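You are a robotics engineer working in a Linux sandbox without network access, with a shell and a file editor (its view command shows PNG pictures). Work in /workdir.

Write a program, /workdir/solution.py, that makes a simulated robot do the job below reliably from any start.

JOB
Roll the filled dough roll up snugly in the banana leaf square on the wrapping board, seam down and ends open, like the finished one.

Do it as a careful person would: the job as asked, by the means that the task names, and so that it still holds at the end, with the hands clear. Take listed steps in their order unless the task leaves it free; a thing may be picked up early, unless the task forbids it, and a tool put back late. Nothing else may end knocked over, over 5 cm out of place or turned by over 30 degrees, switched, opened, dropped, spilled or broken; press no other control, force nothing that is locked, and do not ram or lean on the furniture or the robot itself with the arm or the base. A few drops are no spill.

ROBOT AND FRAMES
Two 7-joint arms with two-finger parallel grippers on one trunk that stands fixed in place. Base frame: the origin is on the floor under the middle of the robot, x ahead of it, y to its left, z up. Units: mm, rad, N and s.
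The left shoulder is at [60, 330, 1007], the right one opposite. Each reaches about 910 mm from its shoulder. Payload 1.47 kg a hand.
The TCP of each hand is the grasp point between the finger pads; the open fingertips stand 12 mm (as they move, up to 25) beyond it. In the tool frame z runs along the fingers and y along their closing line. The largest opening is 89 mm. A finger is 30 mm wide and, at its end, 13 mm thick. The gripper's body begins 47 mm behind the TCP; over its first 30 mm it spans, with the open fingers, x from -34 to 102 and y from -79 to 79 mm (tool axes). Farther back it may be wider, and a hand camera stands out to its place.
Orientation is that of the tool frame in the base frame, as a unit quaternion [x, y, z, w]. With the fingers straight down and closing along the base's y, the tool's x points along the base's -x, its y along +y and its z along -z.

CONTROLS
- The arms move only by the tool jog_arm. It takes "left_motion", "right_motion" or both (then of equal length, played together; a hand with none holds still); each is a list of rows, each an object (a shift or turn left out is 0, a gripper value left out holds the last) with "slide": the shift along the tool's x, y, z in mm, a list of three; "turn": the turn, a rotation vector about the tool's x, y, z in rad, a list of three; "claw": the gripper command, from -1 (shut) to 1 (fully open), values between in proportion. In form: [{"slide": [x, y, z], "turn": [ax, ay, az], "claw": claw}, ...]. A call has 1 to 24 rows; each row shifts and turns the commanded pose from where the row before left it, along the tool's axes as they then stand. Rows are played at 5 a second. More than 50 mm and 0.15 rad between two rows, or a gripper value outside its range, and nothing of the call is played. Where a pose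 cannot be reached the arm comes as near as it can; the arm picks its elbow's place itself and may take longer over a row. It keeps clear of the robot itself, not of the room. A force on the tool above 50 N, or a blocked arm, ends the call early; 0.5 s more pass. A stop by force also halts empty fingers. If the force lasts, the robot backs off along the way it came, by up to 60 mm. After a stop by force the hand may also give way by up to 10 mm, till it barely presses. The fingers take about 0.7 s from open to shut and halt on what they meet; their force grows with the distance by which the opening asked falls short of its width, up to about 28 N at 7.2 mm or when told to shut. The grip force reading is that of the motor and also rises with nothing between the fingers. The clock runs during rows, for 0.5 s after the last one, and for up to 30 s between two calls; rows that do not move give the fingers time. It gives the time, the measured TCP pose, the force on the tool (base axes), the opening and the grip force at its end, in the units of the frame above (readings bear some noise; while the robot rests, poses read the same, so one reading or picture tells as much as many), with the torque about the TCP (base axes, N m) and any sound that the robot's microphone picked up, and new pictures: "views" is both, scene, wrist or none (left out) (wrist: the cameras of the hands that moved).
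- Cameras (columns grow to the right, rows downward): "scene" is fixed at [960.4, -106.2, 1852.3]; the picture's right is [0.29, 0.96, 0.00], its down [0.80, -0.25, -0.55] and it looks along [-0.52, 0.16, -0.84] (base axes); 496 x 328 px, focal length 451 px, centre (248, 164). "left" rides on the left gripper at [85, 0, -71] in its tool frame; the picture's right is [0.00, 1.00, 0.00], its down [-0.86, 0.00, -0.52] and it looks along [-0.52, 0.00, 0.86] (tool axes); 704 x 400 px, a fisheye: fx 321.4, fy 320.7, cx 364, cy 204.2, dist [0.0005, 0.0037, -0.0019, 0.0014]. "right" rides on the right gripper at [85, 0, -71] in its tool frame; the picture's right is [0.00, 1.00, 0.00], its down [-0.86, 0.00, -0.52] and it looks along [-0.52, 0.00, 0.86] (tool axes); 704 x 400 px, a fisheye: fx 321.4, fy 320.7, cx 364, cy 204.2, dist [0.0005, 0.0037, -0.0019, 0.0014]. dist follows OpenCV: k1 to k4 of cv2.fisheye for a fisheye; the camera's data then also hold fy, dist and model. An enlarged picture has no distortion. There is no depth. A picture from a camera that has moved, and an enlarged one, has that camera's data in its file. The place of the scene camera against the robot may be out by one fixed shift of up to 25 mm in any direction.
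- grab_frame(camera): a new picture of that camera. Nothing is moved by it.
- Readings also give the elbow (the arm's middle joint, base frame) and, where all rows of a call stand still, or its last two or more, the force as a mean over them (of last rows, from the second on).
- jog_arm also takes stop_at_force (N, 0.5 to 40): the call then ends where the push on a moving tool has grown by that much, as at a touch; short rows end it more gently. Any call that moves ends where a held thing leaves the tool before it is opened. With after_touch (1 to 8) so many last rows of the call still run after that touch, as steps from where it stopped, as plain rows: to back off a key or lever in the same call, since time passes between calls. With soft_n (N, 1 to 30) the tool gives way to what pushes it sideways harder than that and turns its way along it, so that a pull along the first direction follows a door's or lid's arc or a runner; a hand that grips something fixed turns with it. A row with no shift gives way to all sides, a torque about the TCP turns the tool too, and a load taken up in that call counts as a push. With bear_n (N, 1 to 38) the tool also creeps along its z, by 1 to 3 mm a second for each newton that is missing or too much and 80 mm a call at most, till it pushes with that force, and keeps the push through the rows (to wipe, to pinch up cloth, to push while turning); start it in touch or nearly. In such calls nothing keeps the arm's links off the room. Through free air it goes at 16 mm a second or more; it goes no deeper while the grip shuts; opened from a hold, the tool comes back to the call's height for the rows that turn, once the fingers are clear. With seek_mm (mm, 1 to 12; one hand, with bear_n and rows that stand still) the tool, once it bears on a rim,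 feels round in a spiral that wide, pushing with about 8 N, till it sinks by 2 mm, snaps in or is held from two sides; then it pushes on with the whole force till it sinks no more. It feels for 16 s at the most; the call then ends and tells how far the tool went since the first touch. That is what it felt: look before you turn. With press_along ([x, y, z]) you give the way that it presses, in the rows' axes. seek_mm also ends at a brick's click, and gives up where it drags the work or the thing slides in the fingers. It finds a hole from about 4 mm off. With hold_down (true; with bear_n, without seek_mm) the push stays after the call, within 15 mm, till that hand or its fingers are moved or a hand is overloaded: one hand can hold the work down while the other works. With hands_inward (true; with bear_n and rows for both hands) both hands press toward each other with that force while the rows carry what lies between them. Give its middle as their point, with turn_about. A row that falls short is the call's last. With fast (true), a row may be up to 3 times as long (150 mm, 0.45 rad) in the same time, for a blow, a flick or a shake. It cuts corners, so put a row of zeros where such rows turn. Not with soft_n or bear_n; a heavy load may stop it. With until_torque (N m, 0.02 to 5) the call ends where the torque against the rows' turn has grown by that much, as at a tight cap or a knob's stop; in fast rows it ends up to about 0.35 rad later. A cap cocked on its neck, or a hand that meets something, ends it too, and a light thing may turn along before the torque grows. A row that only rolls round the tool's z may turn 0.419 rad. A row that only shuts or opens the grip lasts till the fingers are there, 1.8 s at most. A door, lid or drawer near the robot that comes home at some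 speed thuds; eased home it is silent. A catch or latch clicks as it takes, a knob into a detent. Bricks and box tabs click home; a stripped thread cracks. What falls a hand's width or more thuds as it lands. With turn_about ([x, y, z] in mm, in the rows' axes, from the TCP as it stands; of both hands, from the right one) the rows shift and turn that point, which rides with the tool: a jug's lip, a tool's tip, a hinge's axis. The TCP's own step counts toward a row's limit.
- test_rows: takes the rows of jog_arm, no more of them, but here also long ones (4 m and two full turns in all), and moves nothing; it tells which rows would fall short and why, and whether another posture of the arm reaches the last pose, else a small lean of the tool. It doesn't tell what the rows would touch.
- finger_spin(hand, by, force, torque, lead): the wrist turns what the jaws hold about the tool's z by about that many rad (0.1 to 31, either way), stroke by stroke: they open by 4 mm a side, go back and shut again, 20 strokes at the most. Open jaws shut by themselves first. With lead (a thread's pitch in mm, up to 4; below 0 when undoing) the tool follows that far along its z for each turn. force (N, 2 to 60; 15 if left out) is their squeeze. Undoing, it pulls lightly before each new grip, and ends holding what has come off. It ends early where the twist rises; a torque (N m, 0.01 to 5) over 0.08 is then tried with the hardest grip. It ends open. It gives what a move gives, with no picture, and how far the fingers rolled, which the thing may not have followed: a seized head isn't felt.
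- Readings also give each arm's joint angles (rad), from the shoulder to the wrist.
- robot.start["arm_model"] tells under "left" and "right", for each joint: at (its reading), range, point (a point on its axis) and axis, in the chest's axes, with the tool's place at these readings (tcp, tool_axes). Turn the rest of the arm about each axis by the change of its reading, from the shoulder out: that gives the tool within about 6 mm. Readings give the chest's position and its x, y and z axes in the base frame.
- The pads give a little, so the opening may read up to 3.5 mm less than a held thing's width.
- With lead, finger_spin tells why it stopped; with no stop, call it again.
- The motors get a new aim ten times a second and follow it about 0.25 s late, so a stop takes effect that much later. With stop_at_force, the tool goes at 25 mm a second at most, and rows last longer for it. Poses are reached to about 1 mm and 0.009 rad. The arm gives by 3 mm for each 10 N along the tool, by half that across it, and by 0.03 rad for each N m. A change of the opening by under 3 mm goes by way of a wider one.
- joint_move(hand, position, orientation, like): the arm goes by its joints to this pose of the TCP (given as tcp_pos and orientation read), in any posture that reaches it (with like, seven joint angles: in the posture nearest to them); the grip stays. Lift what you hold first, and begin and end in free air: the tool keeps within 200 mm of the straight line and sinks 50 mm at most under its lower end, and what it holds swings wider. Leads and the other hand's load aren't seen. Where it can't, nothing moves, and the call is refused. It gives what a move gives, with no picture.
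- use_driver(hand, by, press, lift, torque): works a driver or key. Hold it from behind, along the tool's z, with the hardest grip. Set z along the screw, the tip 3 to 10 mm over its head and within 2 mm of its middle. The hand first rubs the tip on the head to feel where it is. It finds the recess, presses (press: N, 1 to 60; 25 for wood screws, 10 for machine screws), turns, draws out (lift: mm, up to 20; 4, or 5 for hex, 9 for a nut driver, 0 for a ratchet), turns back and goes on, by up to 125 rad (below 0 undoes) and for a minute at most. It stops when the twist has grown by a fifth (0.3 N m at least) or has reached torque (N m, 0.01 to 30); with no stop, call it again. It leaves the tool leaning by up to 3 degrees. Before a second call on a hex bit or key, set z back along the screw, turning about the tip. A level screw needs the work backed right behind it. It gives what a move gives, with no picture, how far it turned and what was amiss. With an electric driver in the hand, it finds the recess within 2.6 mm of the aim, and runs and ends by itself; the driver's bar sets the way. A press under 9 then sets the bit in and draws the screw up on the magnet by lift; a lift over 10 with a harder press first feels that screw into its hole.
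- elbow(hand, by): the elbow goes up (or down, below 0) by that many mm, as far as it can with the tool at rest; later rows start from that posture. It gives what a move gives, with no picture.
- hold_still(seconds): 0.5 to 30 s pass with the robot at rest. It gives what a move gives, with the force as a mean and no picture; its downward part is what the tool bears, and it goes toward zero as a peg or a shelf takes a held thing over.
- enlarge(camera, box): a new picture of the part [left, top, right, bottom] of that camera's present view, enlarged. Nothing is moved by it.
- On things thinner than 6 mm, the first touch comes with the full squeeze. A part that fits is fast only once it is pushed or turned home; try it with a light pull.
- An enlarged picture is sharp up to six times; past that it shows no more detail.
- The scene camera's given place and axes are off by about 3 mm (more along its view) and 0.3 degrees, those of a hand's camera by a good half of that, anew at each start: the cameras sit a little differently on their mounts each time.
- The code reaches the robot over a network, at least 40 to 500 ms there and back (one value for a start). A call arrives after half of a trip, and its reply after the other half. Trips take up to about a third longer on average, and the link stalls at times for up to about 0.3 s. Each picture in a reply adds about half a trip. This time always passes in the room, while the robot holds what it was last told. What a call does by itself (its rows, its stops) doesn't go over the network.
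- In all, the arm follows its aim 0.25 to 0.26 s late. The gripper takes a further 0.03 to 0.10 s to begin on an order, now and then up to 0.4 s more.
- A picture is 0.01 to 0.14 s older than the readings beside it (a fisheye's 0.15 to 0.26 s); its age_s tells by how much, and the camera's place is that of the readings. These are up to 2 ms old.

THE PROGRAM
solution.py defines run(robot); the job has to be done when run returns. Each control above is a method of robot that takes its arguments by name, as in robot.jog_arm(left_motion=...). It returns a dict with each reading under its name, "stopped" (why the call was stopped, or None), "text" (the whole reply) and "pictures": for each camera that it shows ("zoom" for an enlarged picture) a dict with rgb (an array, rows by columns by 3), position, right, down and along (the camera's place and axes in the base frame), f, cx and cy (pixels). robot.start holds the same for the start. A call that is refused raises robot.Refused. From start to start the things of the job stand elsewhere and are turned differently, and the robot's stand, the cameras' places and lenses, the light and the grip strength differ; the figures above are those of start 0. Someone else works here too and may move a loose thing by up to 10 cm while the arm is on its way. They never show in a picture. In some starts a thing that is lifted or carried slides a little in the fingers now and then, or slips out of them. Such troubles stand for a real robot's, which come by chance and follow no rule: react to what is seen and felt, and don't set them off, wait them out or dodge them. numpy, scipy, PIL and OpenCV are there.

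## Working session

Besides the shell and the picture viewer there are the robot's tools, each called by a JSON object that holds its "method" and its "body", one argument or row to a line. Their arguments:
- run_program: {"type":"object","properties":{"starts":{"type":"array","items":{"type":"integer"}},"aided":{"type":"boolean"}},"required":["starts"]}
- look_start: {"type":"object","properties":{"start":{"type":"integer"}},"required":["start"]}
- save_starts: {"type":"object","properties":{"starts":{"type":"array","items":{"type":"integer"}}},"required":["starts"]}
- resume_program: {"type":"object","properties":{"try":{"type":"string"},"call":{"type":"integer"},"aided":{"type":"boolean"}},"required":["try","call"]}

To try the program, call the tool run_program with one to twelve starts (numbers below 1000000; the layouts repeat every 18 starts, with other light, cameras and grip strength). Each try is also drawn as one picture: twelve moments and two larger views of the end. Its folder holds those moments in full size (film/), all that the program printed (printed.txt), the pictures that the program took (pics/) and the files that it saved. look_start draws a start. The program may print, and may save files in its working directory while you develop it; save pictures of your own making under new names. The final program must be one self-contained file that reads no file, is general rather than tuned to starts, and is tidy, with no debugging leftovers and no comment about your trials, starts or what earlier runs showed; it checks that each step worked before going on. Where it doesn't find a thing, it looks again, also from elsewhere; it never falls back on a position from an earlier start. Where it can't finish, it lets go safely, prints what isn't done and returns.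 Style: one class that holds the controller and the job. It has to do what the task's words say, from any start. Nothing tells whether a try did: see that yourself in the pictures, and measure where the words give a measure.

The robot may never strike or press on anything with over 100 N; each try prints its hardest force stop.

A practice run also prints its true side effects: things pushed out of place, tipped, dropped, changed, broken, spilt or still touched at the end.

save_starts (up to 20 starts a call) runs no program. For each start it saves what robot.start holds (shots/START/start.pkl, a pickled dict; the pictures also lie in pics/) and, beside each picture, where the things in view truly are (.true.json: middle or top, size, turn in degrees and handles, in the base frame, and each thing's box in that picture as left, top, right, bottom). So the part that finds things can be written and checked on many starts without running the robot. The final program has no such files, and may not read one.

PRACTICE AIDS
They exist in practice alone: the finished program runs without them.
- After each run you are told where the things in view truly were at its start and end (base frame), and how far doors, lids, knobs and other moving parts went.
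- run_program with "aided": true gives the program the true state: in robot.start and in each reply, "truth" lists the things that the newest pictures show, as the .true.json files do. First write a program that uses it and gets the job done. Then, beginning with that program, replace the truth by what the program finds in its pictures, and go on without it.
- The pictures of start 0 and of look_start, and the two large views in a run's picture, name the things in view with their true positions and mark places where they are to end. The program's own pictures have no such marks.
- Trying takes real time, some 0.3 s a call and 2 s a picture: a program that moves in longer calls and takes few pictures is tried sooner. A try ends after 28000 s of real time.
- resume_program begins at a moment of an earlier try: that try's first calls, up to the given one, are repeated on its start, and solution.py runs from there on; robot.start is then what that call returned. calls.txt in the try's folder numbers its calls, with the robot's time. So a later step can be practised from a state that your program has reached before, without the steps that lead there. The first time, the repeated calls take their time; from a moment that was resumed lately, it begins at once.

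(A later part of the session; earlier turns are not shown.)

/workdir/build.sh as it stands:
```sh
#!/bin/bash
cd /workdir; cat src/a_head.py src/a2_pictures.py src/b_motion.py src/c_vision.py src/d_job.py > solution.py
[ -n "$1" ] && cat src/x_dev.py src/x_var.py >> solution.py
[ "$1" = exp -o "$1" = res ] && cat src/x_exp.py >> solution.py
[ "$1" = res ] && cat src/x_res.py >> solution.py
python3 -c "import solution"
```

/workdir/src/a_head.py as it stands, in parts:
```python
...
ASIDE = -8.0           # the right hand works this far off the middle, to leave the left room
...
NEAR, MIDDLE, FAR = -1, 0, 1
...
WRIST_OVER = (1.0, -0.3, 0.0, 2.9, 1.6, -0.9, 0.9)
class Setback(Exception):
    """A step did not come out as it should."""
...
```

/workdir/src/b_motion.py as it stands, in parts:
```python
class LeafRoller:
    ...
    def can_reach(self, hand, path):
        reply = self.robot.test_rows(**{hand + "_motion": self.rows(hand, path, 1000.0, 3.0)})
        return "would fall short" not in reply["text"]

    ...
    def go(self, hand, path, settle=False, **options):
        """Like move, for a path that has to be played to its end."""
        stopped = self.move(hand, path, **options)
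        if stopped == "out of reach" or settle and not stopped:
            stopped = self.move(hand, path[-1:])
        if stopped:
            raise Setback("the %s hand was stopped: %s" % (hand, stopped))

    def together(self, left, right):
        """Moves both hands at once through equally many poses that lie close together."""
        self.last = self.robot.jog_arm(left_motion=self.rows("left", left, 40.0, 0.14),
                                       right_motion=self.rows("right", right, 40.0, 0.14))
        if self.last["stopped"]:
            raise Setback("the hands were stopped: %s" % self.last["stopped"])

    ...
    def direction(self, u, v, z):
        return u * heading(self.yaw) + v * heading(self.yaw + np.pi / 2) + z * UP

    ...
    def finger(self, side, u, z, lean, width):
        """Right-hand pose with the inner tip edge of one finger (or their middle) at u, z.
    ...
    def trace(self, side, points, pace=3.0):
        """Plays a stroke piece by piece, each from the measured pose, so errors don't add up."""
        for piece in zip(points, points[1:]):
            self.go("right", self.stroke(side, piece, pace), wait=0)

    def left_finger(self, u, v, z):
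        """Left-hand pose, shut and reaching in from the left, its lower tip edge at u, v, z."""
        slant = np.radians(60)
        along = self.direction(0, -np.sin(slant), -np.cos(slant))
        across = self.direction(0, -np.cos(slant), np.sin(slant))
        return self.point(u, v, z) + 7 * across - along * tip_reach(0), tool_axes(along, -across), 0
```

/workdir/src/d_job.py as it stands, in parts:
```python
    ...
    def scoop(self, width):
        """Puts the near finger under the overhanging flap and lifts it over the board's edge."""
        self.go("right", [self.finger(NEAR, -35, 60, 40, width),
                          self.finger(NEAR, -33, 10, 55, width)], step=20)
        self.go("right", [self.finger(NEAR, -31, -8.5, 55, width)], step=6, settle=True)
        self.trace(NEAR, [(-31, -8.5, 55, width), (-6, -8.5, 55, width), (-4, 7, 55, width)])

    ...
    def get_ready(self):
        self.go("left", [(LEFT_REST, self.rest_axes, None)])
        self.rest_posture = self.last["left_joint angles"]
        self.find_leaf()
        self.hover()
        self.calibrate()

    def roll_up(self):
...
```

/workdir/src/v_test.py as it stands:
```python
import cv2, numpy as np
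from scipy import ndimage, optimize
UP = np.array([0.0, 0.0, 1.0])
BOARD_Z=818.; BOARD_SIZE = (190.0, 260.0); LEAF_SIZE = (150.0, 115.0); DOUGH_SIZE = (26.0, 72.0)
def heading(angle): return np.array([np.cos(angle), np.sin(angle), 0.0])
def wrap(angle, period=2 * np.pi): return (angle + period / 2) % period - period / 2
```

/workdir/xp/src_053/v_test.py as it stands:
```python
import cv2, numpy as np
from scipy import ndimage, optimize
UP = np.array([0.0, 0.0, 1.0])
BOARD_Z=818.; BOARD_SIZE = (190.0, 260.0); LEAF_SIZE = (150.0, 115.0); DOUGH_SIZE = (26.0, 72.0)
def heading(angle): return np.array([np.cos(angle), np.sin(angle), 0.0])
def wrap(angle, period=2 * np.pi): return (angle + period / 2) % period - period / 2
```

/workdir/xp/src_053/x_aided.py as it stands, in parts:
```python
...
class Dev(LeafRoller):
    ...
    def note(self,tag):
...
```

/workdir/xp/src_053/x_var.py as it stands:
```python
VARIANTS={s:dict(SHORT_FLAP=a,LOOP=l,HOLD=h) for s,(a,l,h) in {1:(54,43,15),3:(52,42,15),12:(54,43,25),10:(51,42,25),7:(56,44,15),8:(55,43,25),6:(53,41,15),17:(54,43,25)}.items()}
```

```bash
cd /workdir; cat src/d_job.py src/x_dev.py src/x_var.py src/x_exp.py
```

```text
    # ------------------------------------------------------------------ laying out

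    def holding(self):
        return (self.last["right_grip_width"] > GRIP + 1.0
                and self.last["right_gripper_force"] > 2.5)

    def carry(self, path, **options):
        """Moves with something in the right hand; tells whether it is still there."""
        for goal in path:
            for _ in range(3):
                stopped = self.move("right", [goal], **options)
                if not self.holding():
                    return False
                if not stopped:
                    break
            else:
                raise Setback("the right hand was stopped: %s" % stopped)
        return True

    def easy_spin(self, angle):
        """Of the two headings of a closing line, the one that suits the right wrist."""
        return nearest(angle, self.yaw - np.radians(50))

    def clear_of_rim(self, centre, spin, picture):
        """Nudges a dough off the saucer's rim, where a finger has no room; tells if it had to."""
        sides = grid(centre - UP * 5, spin, [-36, 36], np.arange(-15, 16))
        blue = is_blue(colours_at(picture, sides)).mean(1) > 0.5
        if abs(centre[2] - DOUGH_MIDDLE - SAUCER_Z) > 1 or blue[0] == blue[1]:
            return False
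        inward = 26 * heading(spin) * (1 if blue[1] else -1)
        self.go("right", self.upright(centre + UP * 16, spin, 44), step=20, settle=True)
        self.go("right", self.upright(centre + UP * 4, spin, 44)
                + self.upright(centre + UP * 4 + inward, spin, 44), step=4)
        self.go("right", self.upright(centre + UP * 40 + 0.8 * inward, spin, 44), step=12)
        return True

    def pick_dough(self):
        centre, spin, picture = self.locate_dough()
        if self.clear_of_rim(centre, spin, picture):
            centre, spin, _ = self.locate_dough()
        self.go("right", self.upright(centre + UP * 16, spin, 44), step=20, settle=True)
        self.go("right", self.upright(centre - UP * 3, spin, 44), step=5)
        self.go("right", self.upright(centre - UP * 3, spin, 30)
                + self.upright(centre - UP * 3, spin, GRIP), wait=2)
        lifted = self.upright(at_height(centre, BOARD_Z + 40), spin, GRIP)
        return self.holding() and self.carry(lifted, step=15)

    def over_place(self, height, width):
        """Path to the dough's place on the leaf."""
        edge, angle = self.leaf
        return self.upright(edge + SHORT_FLAP * heading(angle) + UP * height,
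                            self.easy_spin(angle), width)

    def lay_dough(self):
        """Brings the dough to its place on the leaf; tells whether it got there in the hand."""
        for _ in range(3):
            before = self.leaf[0]
            if not self.carry(self.over_place(40, GRIP), step=25):
                return False
            self.see_leaf(self.picture())
            if np.linalg.norm(self.leaf[0] - before) < 10:
                break
        if not self.carry(self.over_place(16, GRIP), step=10):
            return False
        self.move("right", self.over_place(5.5, GRIP), step=3)
        self.go("right", self.over_place(5.5, 36), wait=2)
        self.go("right", self.over_place(45, 36), step=15)
        return True

    def slide_leaf(self, edge_u, flap):
        """Two fingertips draw the leaf square to the board, with its near edge at edge_u.

        They press beside the dough, which lies `flap` from that edge.
        """
        edge, angle = self.leaf
        reach = flap + 40 if flap < 80 else flap - 40
        start = edge + reach * heading(angle)
        goal = self.point(reach + edge_u, np.clip(self.local(edge)[1], -15, 15), 0)
        self.go("right", self.upright(start + UP * 45, angle - np.pi / 2, 60), step=30)
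        self.go("right", self.upright(start + UP * 6, self.spin, 60), step=15, settle=True)
        if not self.move("right", self.upright(start - UP * 5, self.spin, 60), step=1,
                         stop_at_force=2):
            raise Setback("the fingertips did not find the board")
        goal[2] = self.pose("right")[0][2] - tip_reach(60)
        self.go("right", self.upright(goal, self.yaw - np.pi / 2, 60), step=4, turn=0.05,
                bear_n=2.5)
        self.go("right", self.upright(goal + UP * 45, self.spin, 60), step=10)
        self.leaf = (at_height(goal, BOARD_Z) - reach * heading(self.yaw), self.yaw)

    def lay_out(self):
        """Ends with the dough across the overhanging leaf; gives the dough's u."""
        for _ in range(14):
            dough = self.survey()
            edge, angle = self.leaf
            edge_u, edge_v, _ = self.local(edge)
            overhangs = edge_u < -5
            slack = 1.0 if overhangs else 0.0
            flap, in_place = SHORT_FLAP, False
            if dough:
                offset = dough[0] - edge
                flap, aside = offset @ heading(angle), offset @ heading(angle + np.pi / 2)
                skew = np.degrees(wrap(dough[1] - angle, np.pi))
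                in_place = (abs(flap - SHORT_FLAP) < 2 + slack and abs(aside) < 4 + slack
                            and abs(skew) < 3 + slack)
            if not in_place:
                if overhangs:
                    self.slide_leaf(20, flap)      # without the dough's weight it would slip off
                elif not (self.pick_dough() and self.lay_dough()):
                    print("The dough is not in the hand; looking for it again.")
                    position, axes = self.pose("right")
                    self.go("right", [(position + UP * 50, axes, 44)], step=20)
            elif (abs(edge_u + OVERHANG) > 3 or abs(edge_v) > 30
                  or abs(angle - self.yaw) > np.radians(1.5)):
                self.slide_leaf(-OVERHANG, flap)
            else:
                self.origin = self.point(0, self.local(dough[0])[1], 0)
                return self.local(dough[0])[0]
        raise Setback("the dough and the leaf could not be laid out")

    # ------------------------------------------------------------------ rolling
    # In these steps c is the u of the dough's middle.

    def scoop(self, width):
        """Puts the near finger under the overhanging flap and lifts it over the board's edge."""
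        self.go("right", [self.finger(NEAR, -35, 60, 40, width),
                          self.finger(NEAR, -33, 10, 55, width)], step=20)
        self.go("right", [self.finger(NEAR, -31, -8.5, 55, width)], step=6, settle=True)
        self.trace(NEAR, [(-31, -8.5, 55, width), (-6, -8.5, 55, width), (-4, 7, 55, width)])

    def half_turn(self, u, z):
        """Path that turns the right hand, and what it holds, round on the spot."""
        self.turned = True
        return self.upright(self.point(u, 0, z), self.yaw - np.pi, GRIP)

    def raise_short_flap(self, c):
        """Holds the short flap against the dough and turns both; gives the dough's new u."""
        self.scoop(70)
        self.trace(NEAR, [(-4, 7, 55, 70), (c - 21, 9, 55, 70), (c - 17, 6.5, 30, 60),
                          (c - 15, 5, 0, 45), (c - 13.5, 5, 0, 27), (c - 11, 5, 0, 22.5)])
        if not self.holding():
            raise Setback("the fingers missed the dough")
        goal = LEAF_SIZE[0] - SHORT_FLAP - OVERHANG
        held = (self.carry([self.finger(MIDDLE, c, 7, 0, GRIP),
                            self.finger(MIDDLE, goal - 20, 7, 0, GRIP)], step=8)
                and self.carry(self.half_turn(goal - 20, 7))
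                and self.carry([self.finger(MIDDLE, goal, 7, 0, GRIP)], step=6))
        if not held:
            raise Setback("the dough slipped from the fingers")
        self.move("right", [self.finger(MIDDLE, goal, 5, 0, GRIP)])
        return goal

    def fold_short_flap(self, c):
        """Lays the short flap over the dough and leaves the left hand keeping it there.

        Gives the dough's u and the flap's length.
        """
        self.go("right", self.stroke(FAR, [(c + 11, 5, 0, GRIP), (c + 15, 5, 0, 40),
                                           (c + 17, 6, 0, 70)]))
        c = self.dough_on_leaf(c)
        self.go("right", self.stroke(FAR, [(c + 18, 6, 0, 70), (c + 19, 17, 0, 70)]), wait=0)
        self.aside = ASIDE
        self.go("right", [self.finger(FAR, c + 19, 19, 0, 70)], step=4, wait=0)
        self.trace(FAR, [(c + 19, 19, 0, 70), (c + 13, 24, 0, 70), (c + 3, 23, 0, 70),
                         (c - 5, 20.5, 0, 70)])
        self.bring_left(c + 10)
        self.lower_left(c + 10, 19, 19.5)
        self.go("right", [self.finger(FAR, c - 4, 60, 0, 70)], step=10, wait=2)
        return c, LEAF_SIZE[0] - (c - self.overhanging_edge())

    def lower_left(self, u, v, z):
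        """Lowers the left fingertips onto the leaf, to keep it down without pressing."""
        self.go("left", [self.left_finger(u, v, 45)], step=15, settle=True)
        self.go("left", [self.left_finger(u, v, z + 4)], step=5)
        self.go("left", [self.left_finger(u, v, z)], step=1.5, settle=True)

    def roll_long_flap(self, c, short_flap):
        """Rolls the long flap over the short one, while the left hand gives way to it."""
        self.aside = 0.0
        self.go("right", [self.finger(NEAR, -35, 90, 10, 80)])
        if not self.can_reach("right", [self.finger(NEAR, -33, 10, 55, 80),
                                        self.finger(NEAR, -31, -8.5, 55, 80)]):
            self.swing("right", [self.finger(NEAR, -35, 90, 40, 80)], WRIST_OVER)
        self.scoop(80)
        more = np.clip(short_flap - 58, -1, 4) / 6     # a longer short flap needs a wider arc
        self.trace(NEAR, [(-4, 7, 55, 80), (c - 42 - 6 * more, 9, 55, 80),
                          (c - 33 - 5 * more, 19, 45, 80),
                          (c - 23 - 3 * more, 25.5 + 1.5 * more, 30, 80),
                          (c - 15 - more, 25 + more, 20, 80), (c - 10, 21.5, 20, 80)])
        self.draw_tight(c)

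    def draw_tight(self, c):
        passes = np.linspace((c - 10, 21.5, 20, c + 10, 22), (c + 3, 20, 15, c + 21, 44), 7)[1:]
        self.together([self.left_finger(u, v, 19.5) for *_, u, v in passes],
                      [self.finger(NEAR, u, z, lean, 80) for u, z, lean, *_ in passes])
        self.go("left", [self.left_finger(c + 23, 64, 24), self.left_finger(c + 25, 95, 50)],
                step=12)

    def grip_roll(self, c):
        """While the left hand keeps the top down, the right one wraps the far side and grips."""
        self.go("left", [self.left_finger(c, 80, 60)], step=20, wait=0)
        self.lower_left(c, 27, 18.5)
        self.go("right", [self.finger(NEAR, c + 3, 45, 10, 80),
                          self.finger(FAR, c + 23, 40, 0, 50)], step=10)
        self.go("right", [self.finger(FAR, c + 23, 22, 0, 50)], step=6, settle=True)
        self.move("right", self.stroke(FAR, [(c + 23, 22, 0, 50), (c + 22, 15, 0, 50),
                                             (c + 19, 9.5, 0, 44), (c + 14.5, 6.5, 0, 32),
                                             (c + 11, 6, 0, GRIP)]))
        if not self.holding():
            raise Setback("the fingers missed the roll")
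        self.go("left", [self.left_finger(c, 30, 24), self.left_finger(c, 130, 100)], step=45,
                wait=0)

    def set_on_seam(self, c):
        """The board's edge sweeps the free end under the roll, which is then set down on it."""
        for places, step in ((((c, 45), (-50, 45), (-48, 8)), 25), (((-29, 8), (-14, 12)), 6),
                             (((15, 9), (50, 8), (53, 6)), 9)):
            path = [self.finger(MIDDLE, u, z, 0, GRIP) for u, z in places]
            if not self.carry(path, step=step, wait=0):
                raise Setback("the roll slipped from the fingers")
        self.go("right", [self.finger(MIDDLE, 53, 6, 0, 30), self.finger(MIDDLE, 53, 6, 0, 46)],
                wait=2)
        self.go("right", [self.finger(MIDDLE, 53, 70, 0, 46)], step=12)
        self.rest_left()

    def closed_roll(self):
        """The u of the roll, if no end of the leaf stands away from it."""
        c, width = self.see_roll()
        if width > 45:
            raise Setback("the roll has come open")
        return c

    def press_flat(self, c):
        """Smooths down the hump that the grip has left in the top of the roll."""
        self.go("right", [self.finger(MIDDLE, c, 45, 0, 6)], step=10, settle=True)
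        self.move("right", [self.finger(MIDDLE, c, 17, 0, 6)], step=1.5, wait=0, stop_at_force=1.5)
        self.last = self.robot.hold_still(seconds=25)
        self.go("right", [self.finger(MIDDLE, c, 70, 0, 6), self.finger(MIDDLE, c, 70, 0, 60)],
                step=8)
        self.last = self.robot.hold_still(seconds=5)

    def bring_left(self, u):
        self.go("left", [self.pose("left") + (0,)])
        self.swing("left", [self.left_finger(u, v, z) for v, z in LEFT_WAYS], LEFT_POSTURE)
        self.left_at_work = True
        self.go("left", [self.left_finger(u, 130, 100)], step=25, wait=0)

    def rest_left(self):
        if self.left_at_work:
            u = self.local(self.pose("left")[0])[0]
            self.go("left", [self.left_finger(u, 130, 100)], step=20)
            self.swing("left", [(LEFT_REST, self.rest_axes, 0)], self.rest_posture)
            self.left_at_work = False

    # ------------------------------------------------------------------ the job

    def hover(self):
        """Brings the right arm over the leaf, in the posture that the work begins from."""
        above = self.upright(self.leaf_middle() + UP * 190, self.yaw, 89)
        self.swing("right", above[-1:], RIGHT_POSTURE)

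    def get_ready(self):
        self.go("left", [(LEFT_REST, self.rest_axes, None)])
        self.rest_posture = self.last["left_joint angles"]
        self.find_leaf()
        self.hover()
        self.calibrate()

    def roll_up(self):
        c = self.lay_out()
        c = self.raise_short_flap(c)
        c, short_flap = self.fold_short_flap(c)
        self.roll_long_flap(c, short_flap)
        self.grip_roll(c + 1)
        self.set_on_seam(c + 1)
        self.press_flat(self.closed_roll())
        self.closed_roll()

    def let_go(self):
        """Puts down what the right hand holds and takes both hands clear."""
        if self.holding():
            position, axes = self.pose("right")
            u, v, z = self.local(position)
            if z > 15 + tip_reach(GRIP):
                self.move("right", [(self.point(50, 0, z), axes, GRIP)], step=15)
            position, axes = self.pose("right")
            self.move("right", [(at_height(position, BOARD_Z + 5.5 + tip_reach(GRIP)), axes, GRIP)],
                      step=3, stop_at_force=3)
        width = max(self.last["right_grip_width"], 46)
        position, axes = self.pose("right")
        self.move("right", [(position, axes, width)], wait=3)
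        self.move("right", [(position + UP * 60, axes, width)], step=8)
        self.rest_left()
        self.move("right", [(at_height(position, BOARD_Z + 170), axes, width)], step=25)

    def work(self):
        trouble = None
        for attempt in range(3):
            try:
                if attempt:
                    print("Beginning anew: %s." % trouble)
                if self.origin is None:
                    self.get_ready()
                else:
                    self.hover()
                self.roll_up()
                position, axes = self.pose("right")
                self.move("right", [(position + UP * 100, axes, None)])
                print("The roll lies closed on the board, seam down.")
                return
            except (Setback, self.robot.Refused) as setback:
                trouble = setback
                self.let_go()
        print("The dough is not rolled up in the leaf: %s." % trouble)


def run(robot):
    LeafRoller(robot).work()


import pickle, sys
from PIL import Image
class Dev(LeafRoller):
    k=0; side=False; T={}
    def picture(self,hand='right'):
        r=self.robot.grab_frame(camera=hand); self.T={t['name']:t for t in r.get('truth') or []}
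        p=dict(r['pictures'][hand])
        if hand=='right': p['position']=p['position']+self.pose(hand)[1]@self.camera_error
        tag=self.tag or sys._getframe(1).f_code.co_name
        if tag=='look_from': tag=sys._getframe(2).f_code.co_name.strip('<>')
        pickle.dump(dict(pic=p,truth=self.T,origin=self.origin,yaw=self.yaw,tcp=self.pose('right'),c=self.c),open('k%02d_%s.pkl'%(self.k,tag),'wb')); self.k+=1; self.tag=None
        return p
    tag=None; c=None
    def holding(self):
        h=super().holding()
        if (not h or self.last['stopped']) and sys._getframe(1).f_code.co_name!='let_go': print('   hold?',h,self.last['right_grip_width'],self.last['right_gripper_force'],str(self.last['stopped'])[:60],'t',self.last['clock'])
        return h
    def move(self,hand,path,**k):
        r=super().move(hand,path,**k)
        if r=='out of reach': print('   REACH',hand,(self.pose(hand)[0]-path[-1][0]).round(),self.last[hand+'_joint angles'],sys._getframe(2).f_code.co_name)
        return r
    def state(self):
        t=self.T.get('banana leaf square'); d=self.T.get('filled dough roll'); s=''
        if t: s+=' '.join('(%.0f %.0f %.0f)'%tuple(p) for p in sorted([self.local(c) for c in t['corners']],key=lambda p:(p[1]>0,p[0])))+' top %d'%(t['top_z']-818)
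        if d: s+=' D %s y%d t%d'%(self.local(d['centre']).round(1),np.degrees(wrap(np.radians(d['yaw']+90)-self.yaw,np.pi)).round(),d['tilt'])
        return s
    def note(self,tag,hand='right',quiet=False):
        self.tag=tag; self.picture(hand)
        if not quiet: print('%-6s t%3d'%(tag,self.last['clock']),self.state(),flush=True)
    def calibrate(self):
        super().calibrate(); print('cal',self.camera_error.round(1))
    def survey(self):
        r=super().survey(); b=self.T.get('wrapping board'); d=self.T.get('filled dough roll')
        if r:
            e,a=self.leaf; o=r[0]-e
            print('survey edge',self.local(e)[:2].round(1),'%.1f flap %.1f v %.1f skew %.1f'%(np.degrees(a-self.yaw),o@heading(a),o@heading(a+np.pi/2),np.degrees(wrap(r[1]-a,np.pi))),'err',(self.local(b['centre'])[0]-95).round(1) if b else '',(self.local(r[0])-self.local(d['centre']))[:2].round(1) if d else '')
        return r
    def clear_of_rim(self,*a):
        r=super().clear_of_rim(*a)
        if r: print('nudged')
        return r
    def fold_short_flap(self,c):
        r=super().fold_short_flap(c); self.c=r[0]; print('kept c %.1f A %.1f'%r,self.state()); return r
    def roll_long_flap(self,c,A):
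        super().roll_long_flap(c,A); self.note('left','left',True); self.note('let')
        if globals().get('ABORT') and not getattr(self,'aborted',0): self.aborted=1; raise Setback('trial abort')
    def see_roll(self):
        r=super().see_roll(); print('roll t%d c %.1f w %d'%(self.last['clock'],*r),self.state())
        if self.side: self.snap('roll',r[0]+3)
        return r
    def bring_left(self,u):
        p,R=self.pose('left'); self.go('left',[(p+UP*110*self.side,R,0)]); self.side=False; super().bring_left(u)
    def rest_left(self):
        if sys._getframe(1).f_code.co_name!='set_on_seam':
            if self.side:
                p,R=self.pose('left'); self.go('left',[(p+UP*110,R,0)]); self.side=False; self.swing("left", [(LEFT_REST, self.rest_axes, 0)], self.rest_posture)
            return super().rest_left()
        u=self.local(self.pose('left')[0])[0]
        self.go("left", [self.left_finger(u, 130, 100)], step=20); self.watch(); self.left_at_work=False
    def watch(self):
        R=tool_axes(self.direction(0,-np.cos(.6),-np.sin(.6)),self.direction(1,0,0)); p=self.point(60,290,30)-R@np.array([85,0,-71.])
        try:
            self.swing('left',[(p+UP*100,R,0)],(0.134,-0.492,0.185,2.883,-1.185,-0.487,-2.215)); self.go('left',[(p,R,89)],step=25,wait=3); self.side=True
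            self.eye=self.robot.grab_frame(camera='left')['pictures']['left']
        except Exception as e: print('no side view',e)
    def snap(self,tag,u=85,z=22,rad=55):
        cam=self.eye; d=self.point(u,0,z)-cam['position']; x,y,zz=d@cam['right'],d@cam['down'],d@cam['along']; r=np.hypot(x,y)+1e-9; t=np.arctan2(r,zz)
        px,py=cam['cx']+cam['f']*t*x/r,cam['cy']+cam['f']*t*y/r; R=rad*cam['f']/np.linalg.norm(d)
        pic=self.robot.enlarge(camera='left',box=[int(px-R),int(py-.7*R),int(px+R),int(py+.7*R)])['pictures']['zoom']
        Image.fromarray(np.ascontiguousarray(pic['rgb'][::-1,::-1])).save('s%02d_%s.png'%(self.k,tag))
STARTS={0: [399.4, 233.8, 1108.1], 1: [400.5, 231.6, 1058.7], 2: [380.4, 92.9, 1138.3], 3: [369.1, 131.0, 1133.1], 4: [345.4, 184.3, 1109.8], 5: [370.3, 126.8, 1095.7], 6: [361.0, 151.5, 1101.9], 7: [428.5, 174.2, 1067.5], 8: [362.5, 148.1, 1140.3], 9: [446.1, 123.9, 1044.5], 10: [381.2, 90.5, 1134.7], 11: [434.0, 160.7, 1054.6], 12: [495.8, 269.7, 1041.8], 13: [381.4, 88.7, 1091.1], 14: [400.2, 232.7, 1100.0], 15: [457.8, 68.3, 1135.2], 16: [411.8, 211.2, 1043.3], 17: [332.7, 206.5, 1148.4]}
def run(robot):
    n=min(STARTS,key=lambda k:np.linalg.norm(np.array(STARTS[k])-robot.start['left_tcp_pos'])); globals().update(VARIANTS.get(n,{})); print('variant',VARIANTS.get(n))
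    Dev(robot).work()
VARIANTS={s:dict(V=v) for s,v in {0:2,7:2,3:2, 2:3,14:3,6:3, 4:7,9:7,8:7, 13:1,15:1,10:1}.items()}
class Dev(Dev):
    def pair(self,a,b,n):
        P=np.linspace(a,b,n+1)[1:]
        self.together([self.left_finger(*p[3:]) for p in P],[self.finger(NEAR,*p[:3],80) for p in P])
    def draw_tight(self,c):
        L=self.left_finger
        if V==2:
            self.go('left',[L(c+10,50,19.5)],step=5)
            self.trace(NEAR,[(c-10,21.5,20,80),(c-3,22.5,17,80),(c+2,21.5,15,80),(c+3,20,15,80)])
            self.note('mid',quiet=True)
            self.go('left',[L(c+10,68,24),L(c+25,95,50)],step=8); return
        self.pair((c-10,21.5,20,c+10,19,19.5),(c-2,19.3,15,c+10,40,19.5),6)
        self.note('mid',quiet=True)
        if V==1:
            self.go('left',[L(c+14,40,22),L(c+31,30,22),L(c+30,26,9)],step=4)
            self.trace(NEAR,[(c-2,19.3,15,80),(c,21,15,80),(c+5,20.5,15,80),(c+5,19.7,15,80)])
            self.go('left',[L(c+31,66,24),L(c+25,95,50)],step=8); return
        self.go('left',[L(c+10,68,24),L(c+25,95,50)],step=8)
        if V==3: self.trace(NEAR,[(c-2,19.3,15,80),(c,21,15,80),(c+3,20,15,80)])
    def work(self):
        try: self.get_ready(); self.roll_up(); print('DONE')
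        except Setback as e: print('SETBACK',e)
    def survey(self): return LeafRoller.survey(self)
```

```bash
cd /workdir; cat pv.py; ls runs | tail -30; ls runs/057* | head -60
```

```text
import pickle,glob,numpy as np,cv2,sys
from PIL import Image,ImageDraw
exec(open('src/v_test.py').read()+open('src/a2_pictures.py').read())
rs=sum([sorted(glob.glob('runs/'+p)) for p in sys.argv[1].split(',')],[]); tags=sys.argv[2].split(','); W,H=260,160
per=1600//(W*len(tags)); N=Image.new('RGB',(W*len(tags)*per,H*-(-len(rs)//per)))
for n,r in enumerate(rs):
  for k,t in enumerate(tags):
    f=sorted(glob.glob(r+'/[ks]*_%s*.p[kn][lg]'%t)); f=[x for x in f if ('png' in x)==(t=='roll')]
    if not f: continue
    if t=='roll': i=Image.open(f[-1]).convert('RGB'); i=i.crop((int(i.width*.15),int(i.height*.35),int(i.width*.85),int(i.height*.85))); i=i.resize((W,H))
    else:
        d=pickle.load(open(f[0],'rb')); e=heading(d['yaw']); g=heading(d['yaw']+np.pi/2); c=d['c'] or 73
        if t.startswith('left'): P=d['origin']+57*g+(c+np.linspace(55,-30,W))[None,:,None]*e+np.linspace(40,-12,H)[:,None,None]*UP; im=colours_at(d['pic'],P)
        elif t=='see_roll': im=d['pic']['rgb'][60:300,170:560]*1.
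        elif t=='overh': im=d['pic']['rgb'][90:300,200:540]*1.
        else: im=d['pic']['rgb'][60:290,220:594]*1.
        im=np.clip(255*(im/255*1.25)**.75,0,255).astype('u1'); i=Image.fromarray(im).resize((W,H),Image.LANCZOS)
    ImageDraw.Draw(i).text((3,3),r[5:]+' '+t,fill=(255,0,255)); N.paste(i,((n%per*len(tags)+k)*W,n//per*H))
N.save('m.png')
053_start12
053_start17
053_start3
053_start6
053_start7
053_start8
054_start0
054_start11
054_start13
054_start14
054_start16
054_start2
054_start4
054_start5
054_start7
054_start9
055_start0
056_start2
057_start0
057_start10
057_start13
057_start14
057_start15
057_start2
057_start3
057_start4
057_start6
057_start7
057_start8
057_start9
runs/057_start0:
calls.txt
film
film.png
k00_wide_views.pkl
k01_calibrate.pkl
k02_calibrate.pkl
k03_survey.pkl
k04_locate_dough.pkl
k05_locate_dough.pkl
k06_lay_dough.pkl
k07_survey.pkl
k08_survey.pkl
k09_dough_on_leaf.pkl
k10_overhanging_edge.pkl
k11_mid.pkl
k12_left.pkl
k13_let.pkl
pics
printed.txt
solution.py

runs/057_start10:
calls.txt
film
film.png
k00_wide_views.pkl
k01_calibrate.pkl
k02_calibrate.pkl
k03_survey.pkl
k04_locate_dough.pkl
k05_locate_dough.pkl
k06_lay_dough.pkl
k07_survey.pkl
k08_survey.pkl
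k09_dough_on_leaf.pkl
k10_overhanging_edge.pkl
k11_mid.pkl
k12_left.pkl
k13_let.pkl
k14_see_roll.pkl
pics
printed.txt
s15_roll.png
solution.py

runs/057_start13:
calls.txt
film
film.png
k00_wide_views.pkl
k01_calibrate.pkl
k02_calibrate.pkl
k03_survey.pkl
k04_locate_dough.pkl
k05_locate_dough.pkl
k06_locate_dough.pkl
k07_locate_dough.pkl
k08_lay_dough.pkl
k09_survey.pkl
```

```bash
cd /workdir; python3 pv.py '057*' overh,mid,let,left,roll; for s in 0 6 10 3 2; do echo == $s; cat runs/057_start$s/printed.txt; done
```

```text
== 0
variant {'V': 2}
cal [ 0.  -0.3 -0. ]
   hold? False 21.5 0.1 None t 50.7
The dough is not in the hand; looking for it again.
kept c 71.7 A 58.6 (-22 -57 -3) (87 -59 10) (-21 58 -2) (88 56 10) top 29 D [72.2 -1.5  9. ] y1 t9
let    t166 (63 -59 13) (134 -53 10) (55 56 9) (126 62 14) top 20 D [75.  -1.5  9. ] y4 t5
   hold? False 22.4 0.0 stopped in row 2 (right hand): the held thing left the tool; t 193.4
SETBACK the roll slipped from the fingers
== 6
variant {'V': 3}
cal [-1.2  0.5 -0. ]
kept c 72.5 A 61.2 (-22 -52 -1) (80 -59 10) (-14 62 0) (85 56 11) top 37 D [69.3 -0.4  9. ] y-2 t11
let    t161 (64 -59 7) (140 -47 17) (48 54 11) (116 66 20) top 21 D [74.2  0.5  9. ] y11 t3
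roll t198 c 26.5 w 77 (-23 -63 -18) (68 -59 7) (-29 52 -18) (67 55 10) top 22 D [52.3 -1.   9. ] y1 t3
SETBACK the roll has come open
== 10
variant {'V': 1}
cal [-0.2  0.6  0. ]
kept c 72.2 A 58.7 (-20 -61 -2) (85 -61 6) (-20 54 -1) (86 54 10) top 34 D [72.5 -1.   9. ] y1 t9
let    t157 (57 -62 3) (130 -60 8) (55 53 6) (124 54 17) top 20 D [75.6 -1.1  9. ] y2 t5
roll t194 c 27.0 w 73 (-11 -70 -18) (69 -60 9) (-8 46 15) (65 54 12) top 20 D [51.9 -1.8  9. ] y3 t0
SETBACK the roll has come open
== 3
variant {'V': 2}
cal [ 0.3 -1.  -0. ]
kept c 69.1 A 59.6 (-23 -59 -3) (82 -61 11) (-21 57 -2) (84 54 4) top 30 D [69.3 -2.3  9. ] y1 t6
let    t184 (56 -61 8) (121 -50 1) (46 55 12) (104 64 3) top 20 D [69.3 -2.3  9. ] y3 t6
roll t224 c 52.0 w 33 (39 -60 14) (70 -60 12) (32 55 10) (69 60 5) top 24 D [54.5 -1.3  9. ] y1 t6
roll t266 c 52.5 w 33 (39 -60 13) (71 -60 11) (32 55 10) (69 60 5) top 23 D [55.2 -2.1  9. ] y1 t5
DONE
== 2
variant {'V': 3}
cal [-2.3 -0.2  0. ]
   hold? False 22.0 0.1 stopped in row 10 (right hand): the held thing left the tool t 54.5
The dough is not in the hand; looking for it again.
   hold? True 25.1 8.8 stopped in row 8 (right hand): the held thing left the tool; t 141.0
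kept c 73.4 A 54.9 (-27 -50 -3) (87 -60 9) (-18 65 -1) (88 55 9) top 30 D [73.  -3.1  9. ] y1 t1
let    t207 (59 -57 11) (132 -49 0) (58 58 10) (120 66 1) top 22 D [73.7 -3.8  9. ] y1 t0
roll t252 c 51.0 w 34 (34 -56 14) (70 -60 14) (32 58 7) (71 61 11) top 27 D [53.9 -2.4  9. ] y0 t4
roll t296 c 52.0 w 34 (34 -56 13) (70 -60 13) (32 58 8) (70 62 11) top 25 D [53.9 -2.4  9. ] y0 t4
DONE
```

View /workdir/m.png

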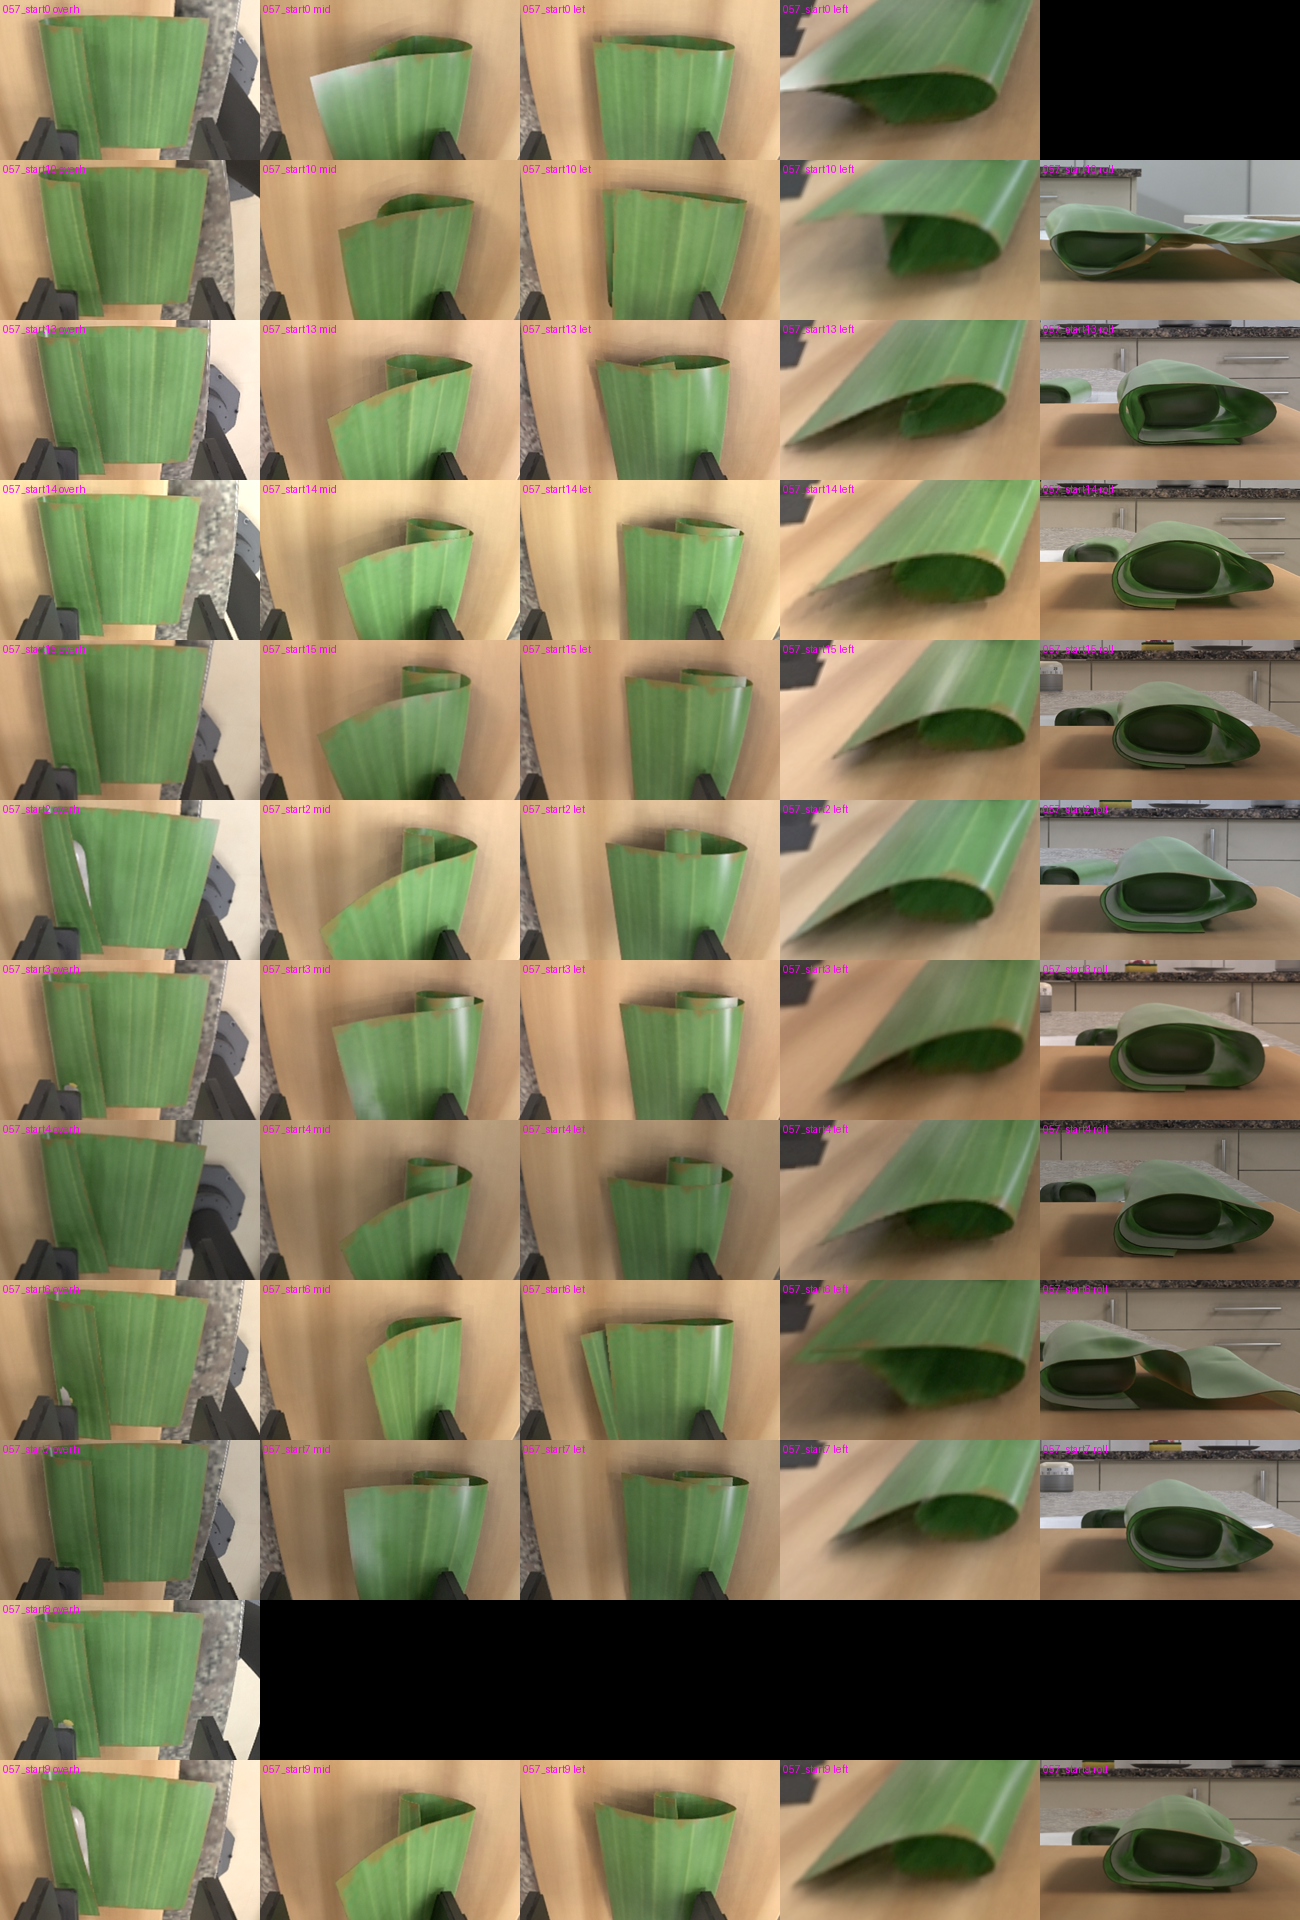

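```bash
cd /workdir; tail -12 runs/057_start8/calls.txt | cut -c1-600; cat runs/057_start8/printed.txt; grep -n joint_move runs/053_start8/calls.txt runs/057_start10/calls.txt | cut -c1-500; cat kin.py
```

```text
89 176.3 s jog_arm
90 181.0 s joint_move
91 182.1 s jog_arm
92 185.0 s jog_arm
93 186.3 s jog_arm
94 188.4 s jog_arm
95 190.1 s jog_arm
96 191.3 s jog_arm
97 193.4 s jog_arm
98 193.8 s grab_frame
99 195.5 s jog_arm
100 195.9 s test_rows
variant {'V': 7}
cal [-0.8  0.7  0. ]
nudged
kept c 73.2 A 59.2 (-19 -57 -1) (87 -59 12) (-17 57 -1) (89 56 10) top 28 D [72.9 -1.1  9. ] y1 t5
SETBACK the right arm found no way
runs/053_start8/calls.txt:2:2 5.7 s joint_move
runs/053_start8/calls.txt:76:76 137.8 s joint_move
runs/053_start8/calls.txt:87:87 157.5 s joint_move
runs/053_start8/calls.txt:125:125 228.8 s joint_move
runs/057_start10/calls.txt:4:4 10.1 s joint_move
runs/057_start10/calls.txt:64:64 115.0 s joint_move
runs/057_start10/calls.txt:75:75 129.8 s joint_move
runs/057_start10/calls.txt:117:117 191.9 s joint_move
import numpy as np, pickle, json
from scipy.spatial.transform import Rotation as Rot
from lib import frame,unit,UP,tip
def rodr(a,t):
    K=np.array([[0,-a[2],a[1]],[a[2],0,-a[0]],[-a[1],a[0],0]]); return np.eye(3)+np.sin(t)*K+(1-np.cos(t))*K@K
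class Arm:
    def __init__(s,st,h):
        m=st['arm_model'][h]; s.q0=np.array(m['at']); s.rng=np.array(m['range']); c=np.array(st['chest position'])
        s.pt=np.array(m['point'])+c; s.ax=np.array([unit(a) for a in m['axis']]); s.tcp=np.array(m['tcp'])+c; s.R=np.array(m['tool_axes']).T
    def fk(s,q):
        R=np.eye(3); t=np.zeros(3); P=[];A=[]
        for i in range(7):
            P.append(R@s.pt[i]+t); A.append(R@s.ax[i]); r=rodr(s.ax[i],q[i]-s.q0[i]); t=R@(s.pt[i]-r@s.pt[i])+t; R=R@r
        return R@s.tcp+t,R@s.R,np.array(P),np.array(A)
    def ik(s,p,R,q=None,n=80):
        q=(s.q0 if q is None else q).copy()
        for _ in range(n):
            x,X,P,A=s.fk(q); e=np.r_[p-x,200*Rot.from_matrix(R@X.T).as_rotvec()]
            if np.linalg.norm(e)<.3: break
            J=np.vstack([np.cross(A,x-P).T,200*A.T]); d=J.T@np.linalg.solve(J@J.T+100*np.eye(6),e)
            q=q+d*min(1,.3/np.abs(d).max()); q[:6]=np.clip(q[:6],s.rng[:6,0],s.rng[:6,1])
        return q,np.linalg.norm(e)
def layout(s):
    th={}
    for c in ['scene','left','right']:
        for t in json.load(open(f'shots/{s}/pics/000_{c}.true.json'))['things']: th[t['name']]=t
    c=np.array(th['banana leaf square']['corners']); u=max([c[1]-c[0],c[2]-c[1]],key=np.linalg.norm); u=unit(u)*np.sign(u[0])
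    return th,c.mean(0)-75*u,u,np.cross(UP,u),pickle.load(open(f'shots/{s}/start.pkl','rb'))
if __name__=='__main__':
    for s in range(18):
        th,o,u,v,st=layout(s); out='%2d '%s
        for h in ('right','left'):
            a=Arm(st,h)
            for psi in ((0,) if h=='right' else (0,25)):
              for uu in (0,50,90):
                ok=[]
                for sg in (1,-1):
                    q=None; last=None
                    for t in ([-30,-25,-20,-15,-10,-5]+list(range(0,65,5)) if sg>0 else range(0,-65,-5)):
                        T=Rot.from_rotvec(v*np.radians(t)).as_matrix()@Rot.from_rotvec(-u*np.radians(psi)).as_matrix()
                        R=T@frame(-UP,u); q,e=a.ik(o+uu*u+UP*10-R[:,2]*25,R,q)
                        if e<1 and q[3]>0.55: last=t
                        elif last is not None: break
                    ok.append(last)
                out+=' %s%d/%d:%s..%s'%(h[0],psi,uu,ok[1],ok[0])
              out+=' |'
        print(out, 'tub',np.round([(np.array(th['starch tub lid']['centre'])-o)@x for x in (u,v)]))
```

```bash
cd /workdir; cat > src/x_exp.py <<'E'
ARCS={1:[(-49,9,55),(-41,21,45),(-31,30,35),(-20,33,25),(-12,30,20),(-7,23,18)],
      2:[(-52,9,55),(-46,22,45),(-36,33,35),(-22,38,25),(-11,36,20),(-5,30,18),(-4,23,18)],
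      3:[(-49,9,55),(-41,21,45),(-31,30,35),(-20,33,25),(-12,30,20),(-7,23,18)]}
class Dev(Dev):
    def swing(self,hand,goals,posture):
        for g in goals:
            try: self.last=self.robot.joint_move(hand=hand,position=g[0].tolist(),like=list(posture),orientation=Rotation.from_matrix(g[1]).as_quat().tolist()); return
            except self.robot.Refused as e:
                if hand=='right': print('   refused',str(e)[:250])
        raise Setback('no way '+hand)
    def pair(self,a,b,n):
        P=np.linspace(a,b,n+1)[1:]
        self.together([self.left_finger(*p[3:]) for p in P],[self.finger(NEAR,*p[:3],80) for p in P])
    def lower_left(self,u,v,z):
        super().lower_left(u,v,z)
        if V==3 and v==19:
            c=u-10
            self.go('right',[self.finger(FAR,c-4,40,0,70)],step=10); self.aside=-34
            self.go('right',[self.finger(FAR,c+5,42,0,70)],step=10); self.trace(FAR,[(c+5,42,0,70),(c+1,24,0,70),(c-4,20,0,70)])
            self.last=self.robot.hold_still(seconds=25)
            self.go('right',[self.finger(FAR,c-4,40,0,70)],step=10); self.aside=ASIDE
    def roll_long_flap(self, c, short_flap):
        L=self.left_finger
        self.aside = 0.0
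        self.go("right", [self.finger(NEAR, -35, 90, 10, 80)])
        if not self.can_reach("right", [self.finger(NEAR, -33, 10, 55, 80), self.finger(NEAR, -31, -8.5, 55, 80)]):
            G=[]
            for u,v,z in ((-35,0,90),(-35,0,130),(-35,-60,130),(-70,-60,130),(0,-100,170),(-70,-120,200)):
                p,R,w=self.finger(NEAR,u,z,40,80); G.append((p+self.direction(0,v,0),R,w))
            self.swing("right", G, WRIST_OVER)
        self.scoop(80)
        P=[(-4,7,55,80)]+[(c+u,z,l,80) for u,z,l in ARCS[V]]
        self.trace(NEAR,P[:5]); self.note('peak',quiet=True)
        self.trace(NEAR,P[4:]); self.note('down',quiet=True)
        self.pair(P[-1][:3]+(c+10,19,19.5),(c-1,19.5,15,c+10,40,19.5),6)
        self.go('left',[L(c+10,68,24),L(c+25,95,50)],step=8)
        self.trace(NEAR,[(c-1,19.5,15,80),(c+1,21,15,80),(c+6,20.7,15,80),(c+8,19.7,15,80)])
        self.note('left','left',True); self.note('let')
    def work(self):
        try: self.get_ready(); self.roll_up(); print('DONE')
        except Setback as e: print('SETBACK',e)
    def survey(self): return LeafRoller.survey(self)
E
cat > src/x_var.py <<'E'
VARIANTS={s:dict(V=v) for s,v in {0:1,6:1,10:1,9:1, 7:2,14:2,8:2,13:2, 2:3,3:3,4:3,15:3}.items()}
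E
./build.sh exp
```

```text
(no output)
```

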